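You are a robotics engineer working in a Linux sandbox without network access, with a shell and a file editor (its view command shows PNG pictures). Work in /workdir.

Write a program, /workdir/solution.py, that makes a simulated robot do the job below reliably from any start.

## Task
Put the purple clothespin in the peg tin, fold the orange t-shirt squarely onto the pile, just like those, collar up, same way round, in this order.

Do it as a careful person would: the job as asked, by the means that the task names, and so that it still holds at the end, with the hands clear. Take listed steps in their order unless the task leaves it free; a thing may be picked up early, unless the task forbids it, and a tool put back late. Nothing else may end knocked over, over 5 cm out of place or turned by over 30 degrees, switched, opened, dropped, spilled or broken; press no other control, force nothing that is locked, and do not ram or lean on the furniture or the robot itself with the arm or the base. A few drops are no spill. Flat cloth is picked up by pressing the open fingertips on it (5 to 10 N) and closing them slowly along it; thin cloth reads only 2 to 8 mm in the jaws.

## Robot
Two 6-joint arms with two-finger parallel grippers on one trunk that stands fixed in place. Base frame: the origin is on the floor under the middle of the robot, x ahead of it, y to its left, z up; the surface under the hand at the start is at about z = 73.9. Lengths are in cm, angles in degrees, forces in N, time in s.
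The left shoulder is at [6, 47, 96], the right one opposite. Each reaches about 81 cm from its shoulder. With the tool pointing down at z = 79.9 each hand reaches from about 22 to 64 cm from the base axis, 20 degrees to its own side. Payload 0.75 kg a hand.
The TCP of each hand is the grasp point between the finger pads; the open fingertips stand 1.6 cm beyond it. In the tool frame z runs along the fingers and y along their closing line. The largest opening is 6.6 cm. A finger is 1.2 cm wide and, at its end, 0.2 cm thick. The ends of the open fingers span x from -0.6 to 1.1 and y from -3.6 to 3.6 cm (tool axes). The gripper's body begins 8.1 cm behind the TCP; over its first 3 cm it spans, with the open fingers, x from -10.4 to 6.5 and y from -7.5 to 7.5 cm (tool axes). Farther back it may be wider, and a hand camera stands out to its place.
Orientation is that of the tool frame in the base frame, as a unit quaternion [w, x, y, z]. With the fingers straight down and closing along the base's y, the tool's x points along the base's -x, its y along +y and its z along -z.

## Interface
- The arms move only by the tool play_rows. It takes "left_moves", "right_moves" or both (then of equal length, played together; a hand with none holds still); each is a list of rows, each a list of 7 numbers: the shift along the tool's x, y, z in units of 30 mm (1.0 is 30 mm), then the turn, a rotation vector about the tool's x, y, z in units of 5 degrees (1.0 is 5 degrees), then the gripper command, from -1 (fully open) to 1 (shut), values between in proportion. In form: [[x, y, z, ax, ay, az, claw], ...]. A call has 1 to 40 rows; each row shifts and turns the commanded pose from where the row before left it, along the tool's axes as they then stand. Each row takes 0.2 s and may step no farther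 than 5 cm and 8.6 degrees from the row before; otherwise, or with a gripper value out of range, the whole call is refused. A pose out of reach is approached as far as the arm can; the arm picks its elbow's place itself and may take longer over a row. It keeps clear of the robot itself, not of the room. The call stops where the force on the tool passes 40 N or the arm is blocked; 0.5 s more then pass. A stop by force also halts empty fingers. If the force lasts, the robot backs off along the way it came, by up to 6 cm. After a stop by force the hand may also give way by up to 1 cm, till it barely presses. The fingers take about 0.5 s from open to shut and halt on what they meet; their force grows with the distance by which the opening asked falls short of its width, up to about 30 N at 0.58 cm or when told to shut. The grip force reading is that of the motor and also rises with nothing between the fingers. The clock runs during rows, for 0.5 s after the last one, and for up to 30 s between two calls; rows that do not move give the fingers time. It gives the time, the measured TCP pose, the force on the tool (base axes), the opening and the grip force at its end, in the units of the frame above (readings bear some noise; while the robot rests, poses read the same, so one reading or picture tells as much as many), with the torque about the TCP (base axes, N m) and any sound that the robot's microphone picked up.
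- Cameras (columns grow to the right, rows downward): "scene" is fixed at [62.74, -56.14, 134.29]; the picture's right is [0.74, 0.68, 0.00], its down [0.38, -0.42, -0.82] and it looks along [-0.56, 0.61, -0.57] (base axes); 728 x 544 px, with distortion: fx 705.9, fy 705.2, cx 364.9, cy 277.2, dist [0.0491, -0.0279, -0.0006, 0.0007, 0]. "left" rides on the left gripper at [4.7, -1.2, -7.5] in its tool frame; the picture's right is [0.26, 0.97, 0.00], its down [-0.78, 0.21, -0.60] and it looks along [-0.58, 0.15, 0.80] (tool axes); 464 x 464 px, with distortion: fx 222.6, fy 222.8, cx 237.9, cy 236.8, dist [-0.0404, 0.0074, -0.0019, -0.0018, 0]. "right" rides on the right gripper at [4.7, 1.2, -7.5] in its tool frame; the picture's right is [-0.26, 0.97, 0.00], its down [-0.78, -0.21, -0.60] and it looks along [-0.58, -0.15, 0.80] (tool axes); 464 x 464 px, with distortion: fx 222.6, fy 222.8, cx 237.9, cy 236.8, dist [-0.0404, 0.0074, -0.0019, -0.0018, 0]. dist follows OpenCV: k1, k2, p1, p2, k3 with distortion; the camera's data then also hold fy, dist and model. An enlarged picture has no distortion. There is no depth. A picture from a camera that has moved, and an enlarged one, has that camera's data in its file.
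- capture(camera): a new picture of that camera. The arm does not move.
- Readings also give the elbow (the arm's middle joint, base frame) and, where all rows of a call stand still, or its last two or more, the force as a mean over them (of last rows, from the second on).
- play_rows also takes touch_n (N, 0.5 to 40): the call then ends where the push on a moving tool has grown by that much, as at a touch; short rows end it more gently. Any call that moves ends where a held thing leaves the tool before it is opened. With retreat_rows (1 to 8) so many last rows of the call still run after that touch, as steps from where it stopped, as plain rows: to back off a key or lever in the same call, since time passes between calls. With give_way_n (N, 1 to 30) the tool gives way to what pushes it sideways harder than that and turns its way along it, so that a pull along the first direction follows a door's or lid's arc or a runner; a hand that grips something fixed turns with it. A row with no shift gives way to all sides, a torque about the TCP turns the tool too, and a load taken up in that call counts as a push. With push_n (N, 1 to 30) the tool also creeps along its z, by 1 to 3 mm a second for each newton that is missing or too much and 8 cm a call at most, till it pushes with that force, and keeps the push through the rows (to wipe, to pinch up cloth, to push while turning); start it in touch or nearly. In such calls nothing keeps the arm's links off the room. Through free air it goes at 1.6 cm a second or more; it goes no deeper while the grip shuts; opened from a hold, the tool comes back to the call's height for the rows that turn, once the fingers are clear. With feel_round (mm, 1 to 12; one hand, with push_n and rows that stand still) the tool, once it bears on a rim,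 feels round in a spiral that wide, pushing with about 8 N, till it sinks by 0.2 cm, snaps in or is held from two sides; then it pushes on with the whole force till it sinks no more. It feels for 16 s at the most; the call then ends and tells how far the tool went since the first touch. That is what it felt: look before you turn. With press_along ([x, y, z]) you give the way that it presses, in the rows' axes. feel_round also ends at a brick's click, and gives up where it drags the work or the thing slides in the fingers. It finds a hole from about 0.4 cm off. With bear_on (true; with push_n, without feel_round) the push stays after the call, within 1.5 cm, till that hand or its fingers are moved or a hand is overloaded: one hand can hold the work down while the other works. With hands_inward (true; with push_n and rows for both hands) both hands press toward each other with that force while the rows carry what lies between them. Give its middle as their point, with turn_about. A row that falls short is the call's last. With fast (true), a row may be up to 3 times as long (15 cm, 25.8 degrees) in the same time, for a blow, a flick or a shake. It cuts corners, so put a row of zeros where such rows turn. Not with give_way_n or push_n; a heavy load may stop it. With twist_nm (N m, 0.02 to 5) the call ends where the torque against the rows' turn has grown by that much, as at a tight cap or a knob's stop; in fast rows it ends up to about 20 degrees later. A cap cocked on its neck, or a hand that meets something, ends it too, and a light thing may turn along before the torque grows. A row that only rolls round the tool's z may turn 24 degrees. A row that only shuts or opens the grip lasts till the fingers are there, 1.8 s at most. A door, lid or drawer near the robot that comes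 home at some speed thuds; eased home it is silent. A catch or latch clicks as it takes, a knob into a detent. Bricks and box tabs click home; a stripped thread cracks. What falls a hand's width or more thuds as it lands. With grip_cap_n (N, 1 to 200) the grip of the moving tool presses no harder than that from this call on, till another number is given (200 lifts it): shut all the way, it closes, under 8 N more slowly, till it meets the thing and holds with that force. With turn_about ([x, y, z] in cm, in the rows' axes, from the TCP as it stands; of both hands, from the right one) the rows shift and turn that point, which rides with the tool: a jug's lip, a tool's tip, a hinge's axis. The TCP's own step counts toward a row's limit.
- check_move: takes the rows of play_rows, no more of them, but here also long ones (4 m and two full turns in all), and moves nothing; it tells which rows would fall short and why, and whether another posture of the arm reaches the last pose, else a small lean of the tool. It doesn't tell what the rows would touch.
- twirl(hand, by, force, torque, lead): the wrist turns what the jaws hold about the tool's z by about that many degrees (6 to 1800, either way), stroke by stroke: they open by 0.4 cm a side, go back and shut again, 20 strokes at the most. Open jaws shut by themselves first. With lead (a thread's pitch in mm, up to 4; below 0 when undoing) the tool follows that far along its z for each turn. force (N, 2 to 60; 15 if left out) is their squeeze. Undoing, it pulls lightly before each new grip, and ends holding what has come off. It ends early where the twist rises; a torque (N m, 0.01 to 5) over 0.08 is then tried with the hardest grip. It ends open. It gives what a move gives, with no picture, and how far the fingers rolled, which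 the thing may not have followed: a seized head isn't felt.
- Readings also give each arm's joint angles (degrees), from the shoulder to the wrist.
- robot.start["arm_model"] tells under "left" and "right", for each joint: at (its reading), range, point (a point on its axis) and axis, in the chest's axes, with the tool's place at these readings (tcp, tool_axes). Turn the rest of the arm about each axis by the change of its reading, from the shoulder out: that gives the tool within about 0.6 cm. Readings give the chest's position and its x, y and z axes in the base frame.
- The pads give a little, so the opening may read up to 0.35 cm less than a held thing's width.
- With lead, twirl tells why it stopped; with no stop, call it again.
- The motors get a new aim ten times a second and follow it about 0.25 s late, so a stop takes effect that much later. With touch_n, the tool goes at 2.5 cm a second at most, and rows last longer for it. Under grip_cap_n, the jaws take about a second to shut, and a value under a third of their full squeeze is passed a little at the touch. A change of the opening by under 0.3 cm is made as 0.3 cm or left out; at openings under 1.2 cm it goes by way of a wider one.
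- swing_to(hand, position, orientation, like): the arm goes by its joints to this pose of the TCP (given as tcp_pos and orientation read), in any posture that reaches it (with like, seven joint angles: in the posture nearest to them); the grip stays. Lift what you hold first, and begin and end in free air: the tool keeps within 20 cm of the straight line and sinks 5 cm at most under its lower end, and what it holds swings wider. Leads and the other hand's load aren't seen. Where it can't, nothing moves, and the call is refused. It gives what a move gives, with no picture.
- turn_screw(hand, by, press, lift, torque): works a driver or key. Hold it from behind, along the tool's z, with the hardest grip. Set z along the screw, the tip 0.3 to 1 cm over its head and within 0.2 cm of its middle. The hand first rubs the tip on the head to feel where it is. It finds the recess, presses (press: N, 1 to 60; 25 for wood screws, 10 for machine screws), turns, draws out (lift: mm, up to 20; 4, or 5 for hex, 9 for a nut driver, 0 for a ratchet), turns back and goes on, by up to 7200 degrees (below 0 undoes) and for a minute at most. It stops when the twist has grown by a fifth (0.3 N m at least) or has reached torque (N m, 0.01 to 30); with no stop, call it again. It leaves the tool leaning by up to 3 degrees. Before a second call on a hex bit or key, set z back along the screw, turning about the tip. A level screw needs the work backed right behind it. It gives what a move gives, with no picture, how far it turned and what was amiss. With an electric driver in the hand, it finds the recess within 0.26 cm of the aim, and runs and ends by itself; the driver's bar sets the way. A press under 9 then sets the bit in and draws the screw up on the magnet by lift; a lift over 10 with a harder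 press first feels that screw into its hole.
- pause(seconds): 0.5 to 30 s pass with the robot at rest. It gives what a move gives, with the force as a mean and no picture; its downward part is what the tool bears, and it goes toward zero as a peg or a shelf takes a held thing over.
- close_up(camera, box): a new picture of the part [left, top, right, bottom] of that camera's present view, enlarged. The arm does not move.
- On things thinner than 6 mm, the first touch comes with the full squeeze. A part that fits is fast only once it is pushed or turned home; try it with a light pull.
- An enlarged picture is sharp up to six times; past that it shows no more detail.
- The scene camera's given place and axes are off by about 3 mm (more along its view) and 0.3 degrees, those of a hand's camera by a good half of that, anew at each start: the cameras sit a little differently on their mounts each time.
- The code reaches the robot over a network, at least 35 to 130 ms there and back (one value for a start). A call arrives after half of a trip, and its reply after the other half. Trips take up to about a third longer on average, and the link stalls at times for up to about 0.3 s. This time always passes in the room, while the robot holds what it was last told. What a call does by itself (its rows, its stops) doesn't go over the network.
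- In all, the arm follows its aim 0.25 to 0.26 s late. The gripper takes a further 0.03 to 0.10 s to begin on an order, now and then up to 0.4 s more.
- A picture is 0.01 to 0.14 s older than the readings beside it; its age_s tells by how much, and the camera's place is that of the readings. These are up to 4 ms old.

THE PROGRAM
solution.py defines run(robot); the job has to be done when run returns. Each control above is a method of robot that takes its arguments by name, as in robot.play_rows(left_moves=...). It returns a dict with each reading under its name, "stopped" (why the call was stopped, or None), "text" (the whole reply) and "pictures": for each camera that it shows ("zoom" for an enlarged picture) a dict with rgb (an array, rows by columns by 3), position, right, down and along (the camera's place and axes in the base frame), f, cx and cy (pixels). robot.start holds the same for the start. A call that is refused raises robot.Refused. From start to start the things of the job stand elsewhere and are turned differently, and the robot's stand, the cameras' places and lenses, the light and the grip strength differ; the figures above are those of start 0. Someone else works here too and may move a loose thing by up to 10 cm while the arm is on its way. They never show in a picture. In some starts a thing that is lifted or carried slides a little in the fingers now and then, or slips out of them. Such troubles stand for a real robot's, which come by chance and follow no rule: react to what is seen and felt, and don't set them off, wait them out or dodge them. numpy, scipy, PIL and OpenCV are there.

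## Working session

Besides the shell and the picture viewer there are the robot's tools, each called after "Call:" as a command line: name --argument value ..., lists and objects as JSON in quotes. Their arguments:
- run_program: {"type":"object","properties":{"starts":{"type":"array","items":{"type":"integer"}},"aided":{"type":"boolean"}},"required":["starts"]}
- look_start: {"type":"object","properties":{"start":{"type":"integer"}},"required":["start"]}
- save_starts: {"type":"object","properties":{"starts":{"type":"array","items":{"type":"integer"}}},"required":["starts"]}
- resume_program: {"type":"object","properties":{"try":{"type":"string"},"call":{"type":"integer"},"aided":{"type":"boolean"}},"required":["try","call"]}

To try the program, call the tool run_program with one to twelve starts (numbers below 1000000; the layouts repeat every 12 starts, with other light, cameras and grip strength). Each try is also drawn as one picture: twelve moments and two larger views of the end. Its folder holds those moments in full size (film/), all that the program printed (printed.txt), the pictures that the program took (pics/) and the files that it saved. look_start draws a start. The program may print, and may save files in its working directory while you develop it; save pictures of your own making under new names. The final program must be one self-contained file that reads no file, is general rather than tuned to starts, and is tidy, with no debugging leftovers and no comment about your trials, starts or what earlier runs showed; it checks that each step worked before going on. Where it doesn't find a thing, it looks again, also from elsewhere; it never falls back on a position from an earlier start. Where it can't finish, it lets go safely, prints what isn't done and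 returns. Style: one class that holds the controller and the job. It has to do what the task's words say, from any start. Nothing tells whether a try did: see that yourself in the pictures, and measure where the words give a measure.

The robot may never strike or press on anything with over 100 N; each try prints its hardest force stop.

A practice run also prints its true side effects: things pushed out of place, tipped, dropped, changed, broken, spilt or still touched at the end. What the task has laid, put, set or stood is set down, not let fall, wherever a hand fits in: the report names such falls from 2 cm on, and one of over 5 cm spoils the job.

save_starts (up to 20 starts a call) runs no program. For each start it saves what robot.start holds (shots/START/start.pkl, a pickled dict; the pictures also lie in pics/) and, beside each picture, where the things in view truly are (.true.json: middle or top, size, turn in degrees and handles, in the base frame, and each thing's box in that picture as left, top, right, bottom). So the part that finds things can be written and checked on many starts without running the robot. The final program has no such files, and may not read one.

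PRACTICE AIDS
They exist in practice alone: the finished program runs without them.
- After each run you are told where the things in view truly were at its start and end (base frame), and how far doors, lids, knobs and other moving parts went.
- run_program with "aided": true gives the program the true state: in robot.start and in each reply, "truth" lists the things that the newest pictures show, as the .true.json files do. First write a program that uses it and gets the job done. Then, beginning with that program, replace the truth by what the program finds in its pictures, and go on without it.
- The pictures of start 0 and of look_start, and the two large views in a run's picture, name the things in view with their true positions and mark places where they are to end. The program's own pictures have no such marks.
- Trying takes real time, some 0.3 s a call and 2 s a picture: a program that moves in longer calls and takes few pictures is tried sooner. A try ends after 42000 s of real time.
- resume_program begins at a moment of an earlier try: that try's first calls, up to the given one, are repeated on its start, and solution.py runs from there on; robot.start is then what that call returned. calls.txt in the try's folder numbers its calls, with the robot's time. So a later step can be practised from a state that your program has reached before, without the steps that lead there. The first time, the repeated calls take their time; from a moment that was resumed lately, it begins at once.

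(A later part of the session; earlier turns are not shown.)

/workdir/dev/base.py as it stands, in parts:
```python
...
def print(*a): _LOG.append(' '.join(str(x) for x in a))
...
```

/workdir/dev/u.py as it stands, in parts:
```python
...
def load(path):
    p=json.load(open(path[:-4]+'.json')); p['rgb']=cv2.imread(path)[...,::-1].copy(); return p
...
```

View /workdir/pics/a.png

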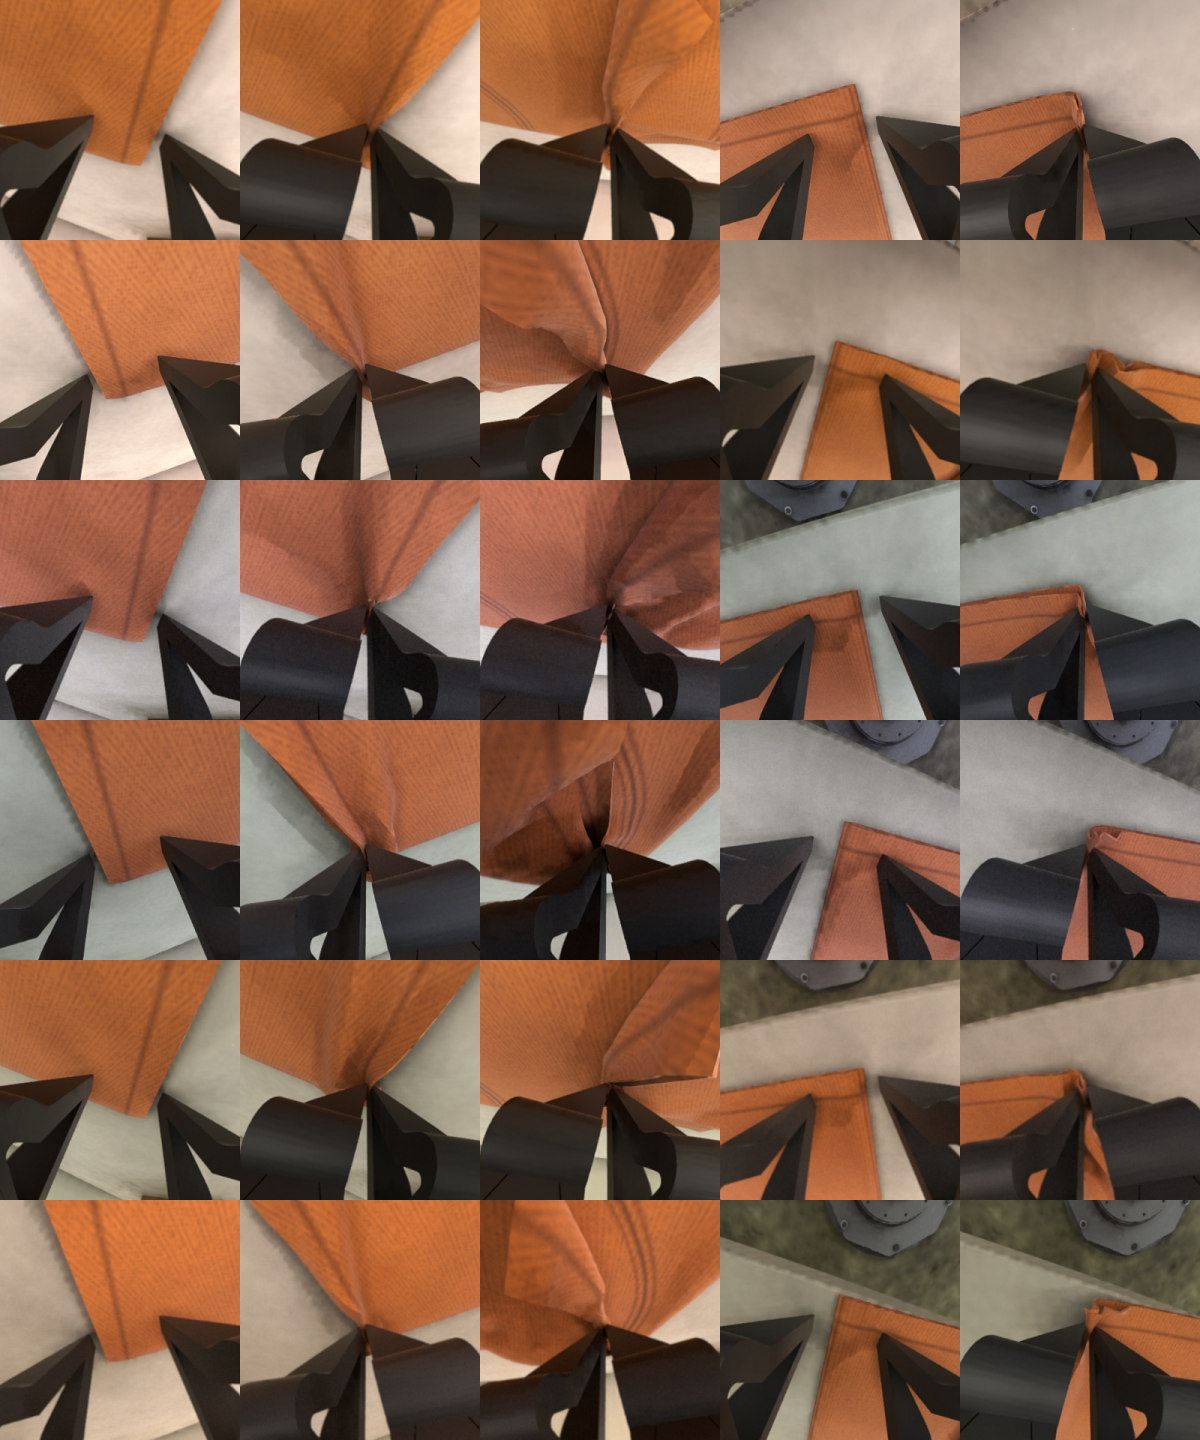

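```bash
cd /workdir && ls -la . dev runs && cat dev/base.py
```

```text
.:
total 44
drwxr-xr-x  7 agent agent  4096 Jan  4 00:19 .
drwxr-xr-x 22 root  root   4096 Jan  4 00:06 ..
drwxr-xr-x  2 agent agent  4096 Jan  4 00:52 dev
drwxr-xr-x  2 agent agent  4096 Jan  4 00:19 pics
drwxr-xr-x 19 agent agent  4096 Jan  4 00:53 runs
drwxr-xr-x 14 agent agent  4096 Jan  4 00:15 shots
-rw-r--r--  1 agent agent 13383 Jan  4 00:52 solution.py
drwxr-xr-x  3 agent agent  4096 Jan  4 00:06 start0

dev:
total 52
drwxr-xr-x 2 agent agent 4096 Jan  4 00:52 .
drwxr-xr-x 7 agent agent 4096 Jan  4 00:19 ..
-rw-r--r-- 1 agent agent 6377 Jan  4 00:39 base.py
-rw-r--r-- 1 agent agent 3716 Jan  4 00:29 e1.py
-rw-r--r-- 1 agent agent  693 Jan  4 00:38 e2.py
-rw-r--r-- 1 agent agent 2152 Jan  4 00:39 e3.py
-rw-r--r-- 1 agent agent 5595 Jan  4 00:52 f1.py
-rw-r--r-- 1 agent agent  657 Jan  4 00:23 mont.py
-rw-r--r-- 1 agent agent 2627 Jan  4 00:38 pnp.py
-rw-r--r-- 1 agent agent 2061 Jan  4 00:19 u.py
-rw-r--r-- 1 agent agent 1335 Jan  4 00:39 vis.py

runs:
total 76
drwxr-xr-x 19 agent agent 4096 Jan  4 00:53 .
drwxr-xr-x  7 agent agent 4096 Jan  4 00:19 ..
drwxr-xr-x  3 agent agent 4096 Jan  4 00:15 002_start1
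drwxr-xr-x  4 agent agent 4096 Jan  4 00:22 003_start1
drwxr-xr-x  4 agent agent 4096 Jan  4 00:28 004_start1
drwxr-xr-x  4 agent agent 4096 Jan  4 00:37 005_start1
drwxr-xr-x  4 agent agent 4096 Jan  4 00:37 005_start2
drwxr-xr-x  4 agent agent 4096 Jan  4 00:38 006_start10
drwxr-xr-x  4 agent agent 4096 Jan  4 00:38 006_start6
drwxr-xr-x  4 agent agent 4096 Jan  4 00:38 006_start9
drwxr-xr-x  4 agent agent 4096 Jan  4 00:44 007_start1
drwxr-xr-x  4 agent agent 4096 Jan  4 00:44 007_start11
drwxr-xr-x  4 agent agent 4096 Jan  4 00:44 007_start2
drwxr-xr-x  4 agent agent 4096 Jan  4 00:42 007_start3
drwxr-xr-x  4 agent agent 4096 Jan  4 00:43 007_start5
drwxr-xr-x  4 agent agent 4096 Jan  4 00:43 007_start8
drwxr-xr-x  4 agent agent 4096 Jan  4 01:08 008_start1
drwxr-xr-x  4 agent agent 4096 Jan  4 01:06 008_start11
drwxr-xr-x  4 agent agent 4096 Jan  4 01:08 008_start2
import time, pickle
import numpy as np
import cv2
np.set_printoptions(suppress=True)
import builtins
_LOG=[]
def print(*a): _LOG.append(' '.join(str(x) for x in a))
from scipy.spatial.transform import Rotation as Rot

HANDS = ("left", "right")
SHOULDER = {"left": np.array([6., 47., 96.]), "right": np.array([6., -47., 96.])}
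DOWN = Rot.from_matrix(np.diag([-1., 1., -1.]))
UP = np.array([0., 0., 1.])
TIP = 1.6

def heading(deg):
    return np.array([np.cos(np.radians(deg)), np.sin(np.radians(deg)), 0.])

def leaned(R, lean, toward):
    return Rot.from_rotvec(np.radians(lean) * heading(toward - 90)) * R

def tool(yaw=0., lean=0., toward=0.):
    return leaned(Rot.from_euler("z", yaw, degrees=True) * DOWN, lean, toward)

def margin(h, tip, R):
    w = np.asarray(tip) - (20 + TIP) * R.apply(UP) - SHOULDER[h]
    r, z = np.hypot(w[0], w[1]), w[2]
    low = np.radians(10.)
    if np.arctan2(z, r) > low:
        return 60.4 - np.hypot(r, z)
    return 29.9 - np.hypot(max(r - 30.6 * np.cos(low), 0), z - 30.6 * np.sin(low))

def azimuth(h, p):
    d = np.asarray(p) - SHOULDER[h]
    return np.degrees(np.arctan2(d[1], d[0]))

def reach(h, tip, R, toward=None, spare=1.2):
    toward = azimuth(h, tip) if toward is None else toward
    best = (-99, R)
    for lean in np.arange(0, 60, .5):
        S = leaned(R, lean, toward); m = margin(h, tip, S)
        if m >= spare: return S
        if m > best[0]: best = (m, S)
    print("  !! reach", h, np.round(tip, 1), best[0])
    return best[1]

class Ctl:
    def __init__(self, robot):
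        self.robot = robot
        self.last = robot.start
        self.truth = {}
        self.log = []
        self.n = 0
        self.t0 = time.time()
        if "left_tcp_pos" not in self.last:
            self.last = robot.pause(seconds=.5); self.n += 1
        self.cmd = {h: self.pose(h) for h in HANDS}
        self.gap = {h: (self.last[h+"_finger_gap"] if self.last[h+"_grasp_force"] < 5 else 0.) for h in HANDS}
        self.keep(robot.start); self.keep(self.last)
    def keep(self, r):
        for x in r.get("truth", []):
            if "centre" in x and not (x["name"].startswith("folded") and x["foot_top_z"][1]-x["foot_top_z"][0] > 2.25): self.truth[x["name"]] = x
    def pose(self, h):
        q = self.last[h + "_orientation"]; R = Rot.from_quat(q[1:] + q[:1])
        return np.array(self.last[h + "_tcp_pos"], float) + TIP * R.apply(UP), R
    def note(self, r, tag, hands=HANDS):
        self.n += 1
        self.keep(r)
        if "left_tcp_pos" in r: self.last = r
        self.log.append((tag, r, {h: (self.cmd[h][0].copy(), self.cmd[h][1].as_matrix()) for h in HANDS}))
        s = f"{self.n} {tag} t={r.get('time_s')} w={time.time()-self.t0:.0f} {r.get('stopped') or ''}"
        for h in hands:
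            p, R = self.pose(h)
            s += f"\n    {h[0]} p={p.round(2)} d={(p-self.cmd[h][0]).round(2)} dr={np.degrees((R*self.cmd[h][1].inv()).as_rotvec()).round(1)} lean={np.degrees(np.arccos(min(1,-R.apply(UP)[2]))):.0f} F={self.last[h+'_force']} gap={self.last[h+'_finger_gap']} g={self.last[h+'_grasp_force']}"
        extra = [x for x in r["text"].split("chest axes")[-1].split("\n")[1:] if not x.startswith("stop")]
        print(s, *extra)
        return r
    def rows(self, h, path):
        p, R = self.cmd[h]; p = p - TIP * R.apply(UP); out = []
        for q, S, g in path:
            q = q - TIP * S.apply(UP)
            out.append([*(R.inv().apply(q - p) / 3), *(np.degrees((R.inv() * S).as_rotvec()) / 5), np.clip(1 - g / 3.3, -1, 1)])
            p, R = q, S
        return [[float(v) for v in r] for r in out]
    def play(self, paths, tag="play", **kw):
        n = len(next(iter(paths.values())))
        for i in range(0, n, 40):
            args = {h + "_moves": self.rows(h, P[i:i+40]) for h, P in paths.items()}
            r = self.robot.play_rows(**args, **kw)
            for h, P in paths.items():
                e = P[i:i+40][-1]; self.cmd[h] = (np.array(e[0]), e[1]); self.gap[h] = e[2]
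            self.note(r, tag, list(paths))
            for h in paths:
                p, R = self.cmd[h]; d = self.pose(h)[0] - p
                if "push_n" in kw:
                    a = R.apply(kw.get("press_along", UP)); self.cmd[h] = (p + a * (d @ a), R)
                elif r["stopped"] or np.linalg.norm(d) > 2: self.cmd[h] = self.pose(h)
            if r["stopped"]: break
        return r
    def through(self, ways, step=4., turn=8., hold=0, tag="go", **kw):
        """ways: hand -> list of (tip, R or None, gap or None)"""
        cur = {h: (*self.cmd[h], self.gap[h]) for h in ways}
        P = {h: [] for h in ways}
        for k in range(len(next(iter(ways.values())))):
            nxt = {}
            for h in ways:
                w = list(ways[h][k]) + [None] * 2
                nxt[h] = tuple(cur[h][i] if w[i] is None else w[i] for i in range(3))
            n = int(np.ceil(max([1e-3] + [np.linalg.norm(np.array(nxt[h][0]) - cur[h][0]) / step for h in ways] + [np.degrees((nxt[h][1] * cur[h][1].inv()).magnitude()) / turn for h in ways])))
            for h in ways:
                p0, R0, _ = cur[h]; p0 = np.array(p0, float); w = (nxt[h][1] * R0.inv()).as_rotvec()
                P[h] += [(p0 + (np.array(nxt[h][0]) - p0) * t, Rot.from_rotvec(w * t) * R0, nxt[h][2]) for t in np.arange(1, n + 1) / n]
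            cur = nxt
        return self.play({h: v + v[-1:] * hold for h, v in P.items()}, tag, **kw)
    def go(self, T, **kw):
        return self.through({h: [t] for h, t in T.items()}, **kw)
    def snap(self, *cams):
        for c in cams:
            r = self.robot.capture(camera=c)
            self.note(r, "snap " + c, [])
        return r["pictures"][c]
    def zoom(self, box):
        r = self.robot.close_up(camera="scene", box=box)
        self.note(r, "zoom", [])
    def pinch(self, hands, push=6):
        g0 = max(self.gap[h] for h in hands)
        gaps = [g0] * 2 + list(np.arange(g0 - .9, 1., -.9)) + [0, 0]
        return self.play({h: [(*self.cmd[h], g) for g in gaps] for h in hands}, "pinch", push_n=push)
    def shirt(self):
        s = self.truth["orange t-shirt"]; C = np.array(s["own_corners"])
        print("   shirt", s["own_corners"], s["neck"], s["top_z"])
        return C, np.array(s["neck"])
    def dump(self):
        pickle.dump(self.log, open("log.pkl", "wb")); open("log.txt","w").write("\n".join(_LOG)+"\n")
```

```bash
cd /workdir && cat dev/vis.py dev/f1.py dev/u.py dev/mont.py; tail -30 solution.py
```

```text
def project(p, X):
    X = np.asarray(X, float)
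    c = (X - p["position"]) @ np.array([p["right"], p["down"], p["along"]]).T
    z = np.maximum(c[..., 2], 1e-3); x, y = c[..., 0] / z, c[..., 1] / z
    k1, k2, p1, p2, k3 = p.get("dist", np.zeros(5)); r = np.minimum(x * x + y * y, 3)
    s = 1 + k1 * r + k2 * r * r + k3 * r ** 3
    u = x * s + 2 * p1 * x * y + p2 * (r + 2 * x * x); v = y * s + p1 * (r + 2 * y * y) + 2 * p2 * x * y
    o = np.stack([p["f"] * u + p["cx"], p.get("fy", p["f"]) * v + p["cy"]], -1)
    o[r >= 3] = -1e4
    return o

def sample(p, X):
    uv = project(p, X).astype(np.float32)
    return cv2.remap(p["rgb"], uv[..., 0], uv[..., 1], cv2.INTER_LINEAR)

def edge_near(p, at, out, span=(-2, 2)):
    """offset along out of the cloth's edge"""
    t = np.cross(UP, out)
    a, b = np.meshgrid(np.arange(span[0], span[1], .1), np.arange(-4, 4, .05), indexing="ij")
    im = sample(p, at + a[..., None] * t + b[..., None] * out).astype(float)
    sat = (im[..., 0] - im[..., 2]) / (im[..., 0] + 10)
    cloth = (sat > .42) & (im[..., 0] > 70); table = (sat < .36) & (im.max(-1) > 90)
    found = []
    for i in range(len(a)):
        k = np.nonzero(cloth[i, :-8] & table[i, 4:-4] & table[i, 8:])[0]
        if len(k): found.append(b[i, k[-1]] + .05)
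    return np.median(found) if len(found) > 4 else None

SIDE = {"left": 1, "right": -1}
def frame(o, yaw):
    return lambda u, v, w=0.: np.asarray(o) + u * heading(yaw) + v * heading(yaw + 90) + w * UP
def ang(d): return np.degrees(np.arctan2(d[1], d[0]))

def press(c, hands, push):
    for k in range(4):
        f0 = {h: c.pose(h)[0] for h in hands}
        c.play({h: [(*c.cmd[h], c.gap[h])] * (6 if k == 0 else 3) for h in hands}, "press", push_n=push)
        if all(c.last[h + "_force"][2] > push * .65 for h in hands): break

def take(c, G, gap=4.2, outside=.8, push=6):
    """G: hand -> (edge point, outward normal, R)"""
    G = dict(G); E = {h: np.array(G[h][0]) for h in G}; todo = list(G)
    def tip(h, w):
        _, n, R = G[h]; y = R.apply([0, 1, 0]); y = y * np.sign(y @ n)
        return E[h] + n * outside - y * gap / 2 - R.apply(UP) * w
    for attempt in range(3):
        c.through({h: [(tip(h, 5), reach(h, tip(h, 5), G[h][2]), 5.8), (tip(h, 2.), G[h][2])] for h in todo}, hold=1, tag="hover")
        err = {}
        for h in todo:
            d = edge_near(c.snap(h), E[h], G[h][1], (-1.3, 1.3)); print("edge", h, d, "margin", margin(h, tip(h, 0), G[h][2]))
            err[h] = (c.pose(h)[0] - c.cmd[h][0]) * [1, 1, 0] * .6
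            E[h] = E[h] + (d or 0) * G[h][1]
        c.go({h: (tip(h, .8) - err[h], None, gap) for h in todo})
        press(c, todo, push)
        c.snap(*todo)
        c.play({h: [(*c.cmd[h], g) for g in list(np.arange(gap - .7, 1.2, -.7)) + [0]] for h in todo}, "close", push_n=push)
        c.go({h: (c.pose(h)[0] + UP * 1.5 - G[h][2].apply(UP) * .5,) for h in todo}, step=1, tag="lift")
        c.snap(*todo)
        print("RES", [(h, c.last[h + "_finger_gap"], c.last[h + "_grasp_force"]) for h in todo])
        todo = [h for h in todo if c.last[h + "_finger_gap"] < .08]
        if not todo: break
        outside -= .7
    return E

def settle(c, hands):
    T = {h: c.cmd[h] for h in hands}
    c.go({h: (c.cmd[h][0] - .8 * (c.pose(h)[0] - c.cmd[h][0]),) for h in hands}, tag="settle")

def side(c, s, o, yaw, o2, yaw2, half=9.1):
    A, B = ("left", "right") if s > 0 else ("right", "left")
    F, G = frame(o, yaw), frame(o2, yaw2)
    pts = {A: (32.2, 24.3), B: (1.8, 16.65)}
    def ori(h, p, y, a=0):
        k = np.cos(np.radians(a))
        if h == A: return reach(h, p, leaned(tool(y + s * 29 * k, 20, y + s * 29 * k), 6 * k, y + s * (29 * k - 90)))
        return reach(h, p, leaned(tool(y, np.clip((27 - p[0]) * 5, 0, 30), y + 180), 6 * k, y - 90 * s))
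    take(c, {h: (F(u, s * v), heading(yaw + s * (119 if h == A else 90)), ori(h, F(u, s * (v - 1.3), 1), yaw)) for h, (u, v) in pts.items()})
    def at(Fr, y, h, a, k=1.):
        u, v = pts[h]; L = v - half - 1.
        p = Fr(u, s * (half + L * np.cos(np.radians(a))), k * L * np.sin(np.radians(a)) + .5 + a / 180 * .7)
        return p, ori(h, p, y, a)
    c.through({h: [at(frame(np.array(o) * (1 - t) + np.array(o2) * t, yaw + (yaw2 - yaw) * t), yaw + (yaw2 - yaw) * t, h, 30) for t in np.linspace(0, 1, 4)] for h in pts}, step=2.5, tag="drag")
    c.snap("scene"); c.shirt()
    c.through({h: [at(G, yaw2, h, a, .85) for a in range(60, 181, 15)] for h in pts}, step=2.5, tag="fold", hold=1)
    c.snap("scene", A); c.shirt()
    out = -s * heading(yaw2 + 90)
    def off(h, d): 
        p = c.cmd[h][0] + d
        return p, reach(h, p, c.cmd[h][1], spare=.5)
    c.through({h: [(None, None, 1.6), off(h, out * 1.2 + UP * .8), off(h, out * 1. + UP * 3 - 3 * c.cmd[h][1].apply(UP))] for h in pts}, step=2, tag="release")
    c.go({"left": ([38, 25, 92], tool()), "right": ([38, -25, 92], tool())}, step=4.5)
    c.snap("scene"); c.shirt()

def half(c, o, yaw, z):
    F = frame(o, yaw); S = SIDE
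    def ori(h, p, y, t=0): return reach(h, p, leaned(tool(y - 90 * S[h], 33, y - 90 * S[h]), t, y))
    W = 6.5
    take(c, {h: (F(0, s * W), heading(yaw + 180), ori(h, F(1, s * W), yaw, 5)) for h, s in S.items()}, gap=4.8)
    G = frame([27, 0, z], 0)
    c.through({h: [(G(u, s * W + (1 - t) * o[1], w), ori(h, G(u, s * W, w), 0)) for u, w, t in [(1, 6, .4), (0, 22, 1)]] for h, s in S.items()}, step=2.5, tag="lift")
    c.snap("left", "right", "scene"); C, N = c.shirt()
    y2 = ang(N - [27, 0, z]); G = frame([N[0], N[1], z], y2)
    c.through({h: [(G(u, s * W, w), ori(h, G(u, s * W, w), y2)) for u, w in [(-22, 20), (-13, 17), (-6, 10.5)]] for h, s in S.items()}, step=2.5, tag="over")
    c.snap("left", "right", "scene"); C, N = c.shirt(); G = frame([N[0], N[1], z], y2)
    c.through({h: [(G(u, s * W, w), ori(h, G(u, s * W, w), y2)) for u, w in [(-3, 6), (-1.5, 2)]] for h, s in S.items()}, step=2.5, tag="over", hold=1)
    c.snap("left", "right"); C, N = c.shirt()
    def off(h, d): 
        p = c.cmd[h][0] + d
        return p, reach(h, p, c.cmd[h][1], spare=.5)
    c.through({h: [(None, None, 2.2), off(h, [2, 0, .5]), off(h, [2, 4 * s, 7])] for h, s in S.items()}, step=2, tag="release")
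    c.go({"left": ([30, 35, 100], tool()), "right": ([35, -22, 95], tool(90))}, step=4.5)
    c.snap("scene"); c.shirt()

def folds(c):
    C, N = c.shirt(); z = C[0, 2] - .15
    o = (C[0] + C[1]) / 2; o[2] = z; yaw = ang(N - o)
    c.go({"left": ([40, 22, 92], tool()), "right": ([40, -22, 92], tool())})
    s = 1 if o[1] < 0 else -1
    side(c, s, o, yaw, [27, 5.5 * s, z], 6 * s)
    C, N = c.shirt(); K = C[0] if s > 0 else C[1]
    yaw = ang(N - K) - s * ang([43.5, 16.65]); o = K + s * 16.65 * heading(yaw + 90); o[2] = z
    print(o, yaw)
    side(c, -s, o, yaw, [27, -5 * s, z], -2 * s)
    C, N = c.shirt()
    o = (C[0] + C[1]) / 2; o[2] = z; yaw = ang(N - o)
    print(o, yaw)
    half(c, o, yaw, z)
import cv2,numpy as np,json,pickle
def K(p): return np.array([[p['f'],0,p['cx']],[0,p.get('fy',p['f']),p['cy']],[0,0,1.]])
def Rm(p): return np.array([p['right'],p['down'],p['along']],float)
def dist(p): return np.array(p.get('dist',[0]*5),float)
def proj(p,X):
    X=np.asarray(X,float); sh=X.shape[:-1]
    c=(X.reshape(-1,3)-np.array(p['position']))@Rm(p).T
    z=np.maximum(c[:,2],1e-3); x=c[:,0]/z;y=c[:,1]/z
    k1,k2,p1,p2,k3=dist(p); r=np.minimum(x*x+y*y,3)
    s=1+k1*r+k2*r*r+k3*r**3
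    u=x*s+2*p1*x*y+p2*(r+2*x*x); v=y*s+p1*(r+2*y*y)+2*p2*x*y
    o=np.stack([p['f']*u+p['cx'],p.get('fy',p['f'])*v+p['cy']],-1)
    o[(c[:,2]<1e-3)|(r>=3)]=-1e4
    return o.reshape(*sh,2)
def rays(p,uv):
    n=cv2.undistortPoints(np.asarray(uv,float).reshape(-1,1,2),K(p),dist(p)).reshape(-1,2)
    return np.c_[n,np.ones(len(n))]@Rm(p)
def back(p,uv,z):
    d=rays(p,uv);o=np.array(p['position'])
    return o+d*((z-o[2])/d[:,2])[:,None]
def ortho(p,z,x0=5,x1=95,y0=-80,y1=70,s=8):
    xs=x1-np.arange(int((x1-x0)*s))/s; ys=y1-np.arange(int((y1-y0)*s))/s
    X,Y=np.meshgrid(xs,ys,indexing='ij')
    uv=proj(p,np.stack([X,Y,np.full_like(X,z)],-1)).astype(np.float32)
    return cv2.remap(p['rgb'],uv[...,0],uv[...,1],cv2.INTER_LINEAR)
def grid(im,x1=95,y1=70,s=8,step=10):
    im=im.copy()
    for x in range(-20,130,step):
        r=int(round((x1-x)*s)); 
        if 0<=r<im.shape[0]:
            im[r,::4]=(255,255,0); cv2.putText(im,str(x),(2,r-2),0,.4,(255,255,0))
    for y in range(-100,100,step):
        c=int(round((y1-y)*s))
        if 0<=c<im.shape[1]:
            im[::4,c]=(255,255,0); cv2.putText(im,str(y),(c+2,10),0,.4,(255,255,0))
    return im
def load(path):
    p=json.load(open(path[:-4]+'.json')); p['rgb']=cv2.imread(path)[...,::-1].copy(); return p
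def save(n,im): cv2.imwrite('/workdir/pics/'+n+'.png',np.ascontiguousarray(im[...,::-1]) if im.ndim==3 else im)
def start(s): return pickle.load(open(f'/workdir/shots/{s}/start.pkl','rb'))
def truth(s,c='scene'): return json.load(open(f'/workdir/shots/{s}/pics/000_{c}.true.json'))['things']
import sys,cv2,numpy as np,glob,os
def mont(files,out='/workdir/pics/a.png',W=1600,H=400):
    rows=[[]];w=0
    for f in files:
        i=cv2.imread(f); i=cv2.resize(i,(int(i.shape[1]*H/i.shape[0]),H),interpolation=cv2.INTER_AREA)
        cv2.putText(i,os.path.basename(f)[:-4],(3,14),0,.5,(0,255,255),1)
        if w+i.shape[1]>W: rows.append([]);w=0
        rows[-1].append(i);w+=i.shape[1]
    R=[np.hstack(r) for r in rows]; W=max(r.shape[1] for r in R)
    cv2.imwrite(out,np.vstack([np.pad(r,((0,0),(0,W-r.shape[1]),(0,0))) for r in R]))
if __name__=='__main__':
    a=sys.argv[1:];H=400
    if a[0].isdigit(): H=int(a.pop(0))
    mont(a,H=H,W=1610)
    c.through({h: [(G(u, s * W, w), ori(h, G(u, s * W, w), y2)) for u, w in [(-22, 20), (-13, 17), (-6, 10.5)]] for h, s in S.items()}, step=2.5, tag="over")
    c.snap("left", "right", "scene"); C, N = c.shirt(); G = frame([N[0], N[1], z], y2)
    c.through({h: [(G(u, s * W, w), ori(h, G(u, s * W, w), y2)) for u, w in [(-3, 6), (-1.5, 2)]] for h, s in S.items()}, step=2.5, tag="over", hold=1)
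    c.snap("left", "right"); C, N = c.shirt()
    def off(h, d): 
        p = c.cmd[h][0] + d
        return p, reach(h, p, c.cmd[h][1], spare=.5)
    c.through({h: [(None, None, 2.2), off(h, [2, 0, .5]), off(h, [2, 4 * s, 7])] for h, s in S.items()}, step=2, tag="release")
    c.go({"left": ([30, 35, 100], tool()), "right": ([35, -22, 95], tool(90))}, step=4.5)
    c.snap("scene"); c.shirt()

def folds(c):
    C, N = c.shirt(); z = C[0, 2] - .15
    o = (C[0] + C[1]) / 2; o[2] = z; yaw = ang(N - o)
    c.go({"left": ([40, 22, 92], tool()), "right": ([40, -22, 92], tool())})
    s = 1 if o[1] < 0 else -1
    side(c, s, o, yaw, [27, 5.5 * s, z], 6 * s)
    C, N = c.shirt(); K = C[0] if s > 0 else C[1]
    yaw = ang(N - K) - s * ang([43.5, 16.65]); o = K + s * 16.65 * heading(yaw + 90); o[2] = z
    print(o, yaw)
    side(c, -s, o, yaw, [27, -5 * s, z], -2 * s)
    C, N = c.shirt()
    o = (C[0] + C[1]) / 2; o[2] = z; yaw = ang(N - o)
    print(o, yaw)
    half(c, o, yaw, z)

def run(robot):
    c = Ctl(robot)
    try: folds(c)
    finally: c.dump()
```

View /workdir/start0/pics/000_scene.png

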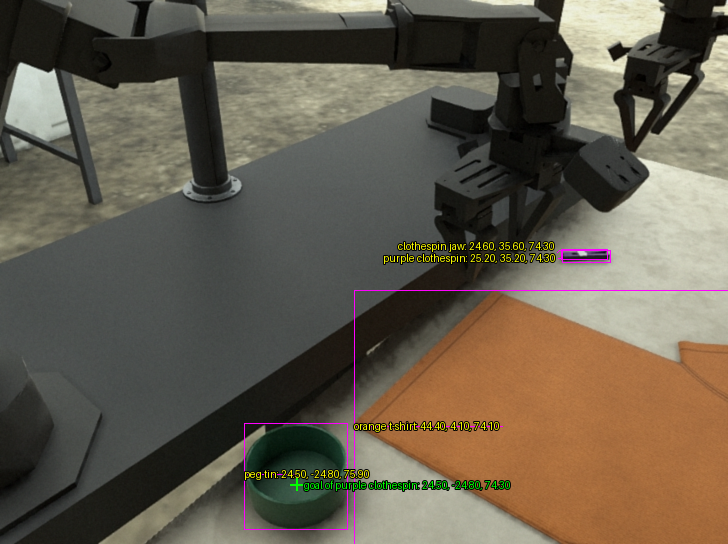

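```bash
cd /workdir && ls runs/008_start1 runs/008_start1/pics runs/008_start1/film | head -100; tail -12 runs/008_start1/calls.txt; tail -20 runs/008_start1/log.txt; python3 -c "
import json
for t in json.load(open('shots/1/pics/000_scene.true.json'))['things']: print(t)"
```

```text
runs/008_start1:
calls.txt
film
film.png
log.pkl
log.txt
pics
printed.txt
solution.py

runs/008_start1/film:
00_0s.png
01_16s.png
02_25s.png
03_36s.png
04_54s.png
05_64s.png
06_64s.png
07_80s.png
08_91s.png
09_103s.png
10_113s.png
11_113s.png

runs/008_start1/pics:
000_left.json
000_left.png
000_right.json
000_right.png
000_scene.json
000_scene.png
003_left.json
003_left.png
004_right.json
004_right.png
008_left.json
008_left.png
009_right.json
009_right.png
013_left.json
013_left.png
014_right.json
014_right.png
016_scene.json
016_scene.png
018_scene.json
018_scene.png
019_left.json
019_left.png
022_scene.json
022_scene.png
024_right.json
024_right.png
025_left.json
025_left.png
030_right.json
030_right.png
031_left.json
031_left.png
035_right.json
035_right.png
036_left.json
036_left.png
038_scene.json
038_scene.png
040_scene.json
040_scene.png
041_right.json
041_right.png
045_scene.json
045_scene.png
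047_left.json
047_left.png
048_right.json
048_right.png
053_left.json
053_left.png
054_right.json
054_right.png
058_left.json
058_left.png
059_right.json
059_right.png
061_right.json
061_right.png
065_right.json
065_right.png
068_right.json
068_right.png
071_right.json
071_right.png
074_right.json
074_right.png
078_right.json
078_right.png
080_left.json
080_left.png
081_right.json
081_right.png
082_scene.json
71 102.4 s capture
72 102.5 s capture
73 105.3 s play_rows
74 105.5 s capture
75 105.6 s capture
76 105.7 s capture
77 107.5 s play_rows
78 107.6 s capture
79 107.7 s capture
80 109.9 s play_rows
81 113.3 s play_rows
82 113.4 s capture
    l p=[49.27  1.66 84.47] d=[-0.1  -1.15  0.12] dr=[-1.8 -0.1  0.3] lean=35 F=[-3.2, 2.9, 0.3] gap=0.58 g=19.5
    r p=[47.09 -9.65 84.55] d=[-0.11  0.35  0.2 ] dr=[-0.2 -1.1  0.6] lean=33 F=[-2.7, -1.8, 0.7] gap=0.14 g=32.8
74 snap left t=None w=871 
75 snap right t=None w=872 
76 snap scene t=None w=873 
   shirt [[50.7, -1.9, 85.5], [47.0, -2.0, 85.0], [45.5, -10.9, 74.8], [48.8, 3.3, 75.6]] [54.1, -4.5, 74.0] 86.1
77 over t=107.5 w=891 
    l p=[54.3   0.42 76.7 ] d=[ 0.6  -1.74  0.85] dr=[-1.7 -0.5  0. ] lean=39 F=[0.2, -0.3, 0.9] gap=0.58 g=20.7
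    r p=[51.2  -9.74 76.16] d=[-0.33  0.92  0.31] dr=[-0.  -0.9  0.9] lean=33 F=[-3.3, -0.6, 1.8] gap=0.14 g=33.4
78 snap left t=None w=892 
79 snap right t=None w=894 
   shirt [[56.3, -3.5, 76.4], [51.5, -3.4, 77.5], [45.6, -10.8, 74.5], [49.3, 3.3, 75.0]] [54.1, -4.6, 74.0] 78.4
80 release t=109.9 w=913 
    l p=[55.72  4.71 81.72] d=[-0.58  0.3  -1.99] dr=[ 0.4  1.3 -0.4] lean=39 F=[3.1, -1.1, -0.3] gap=2.18 g=0.0
    r p=[ 53.68 -13.94  82.01] d=[ 0.14  0.72 -0.84] dr=[-0.2 -0.5  0.7] lean=33 F=[2.6, 1.7, -1.5] gap=2.14 g=0.1
81 go t=113.3 w=915 
    l p=[ 29.86  34.98 100.67] d=[-0.14 -0.02  0.67] dr=[-1.1 -1.3 -0.3] lean=2 F=[2.3, -0.5, 0.6] gap=2.18 g=0.0
    r p=[ 35.36 -21.61  94.3 ] d=[ 0.36  0.39 -0.7 ] dr=[ 0.3 -1.1  0.3] lean=1 F=[2.6, 2.1, 0.6] gap=2.14 g=0.0
82 snap scene t=None w=917 
   shirt [[57.0, -3.6, 74.0], [57.4, -5.2, 74.7], [45.6, -10.8, 74.6], [49.1, 3.3, 75.1]] [54.1, -4.5, 74.0] 77.8
{'name': 'purple clothespin', 'centre': [29.1, 24.8, 74.3], 'size': [7.2, 0.8, 1.0], 'yaw': 60.0, 'tilt': 0, 'foot_top_z': [73.8, 74.8], 'box': [426, 443, 446, 493]}
{'name': 'peg tin', 'top': [26.7, -49.7, 74.3], 'size': [6.8, 6.8], 'yaw': -179.0}
{'name': 'orange t-shirt', 'centre': [46.8, -11.0, 74.1], 'corners': [[22.4, -25.9, 74.0], [56.4, -37.1, 74.1], [60.1, 13.3, 74.1], [24.9, 7.3, 74.1]], 'top_z': 74.6, 'own_corners': [[22.4, -25.9, 74.0], [24.9, 7.3, 74.1], [60.1, 13.3, 74.1], [56.4, -37.1, 74.1]], 'lies_open': 1.0, 'neck': [67.0, -12.5, 74.0], 'box': [29, 273, 365, 556]}
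{'name': 'folded child t-shirt', 'centre': [50.0, -51.2, 77.0], 'size': [18.9, 22.9, 2.1], 'yaw': -111.0, 'tilt': 0, 'foot_top_z': [75.9, 78.0], 'box': [-8, 230, 102, 324]}
{'name': 'folded child t-shirt', 'centre': [49.9, -50.8, 74.8], 'size': [18.9, 22.9, 2.1], 'yaw': -113.0, 'tilt': 0, 'foot_top_z': [73.6, 76.1], 'box': [-8, 239, 109, 334]}
{'name': 'peg tin', 'centre': [26.7, -49.7, 75.9], 'size': [10.4, 10.1, 4.0], 'yaw': -89.0, 'tilt': 0, 'foot_top_z': [73.8, 77.9], 'box': [121, 197, 179, 246]}
{'name': 'clothespin jaw', 'centre': [29.9, 24.5, 74.3], 'moves': 'turns', 'axis': [0.0, 0.0, -1.0], 'pivot': [29.5, 24.6, 73.8], 'now': -0.0, 'shut_open': [0.0, 14.0], 'box': [418, 446, 441, 495]}
```

```bash
cd /workdir && python3 dev/mont.py 400 $(ls runs/008_start1/pics/*scene.png | tail -9)
```

```text
(no output)
```

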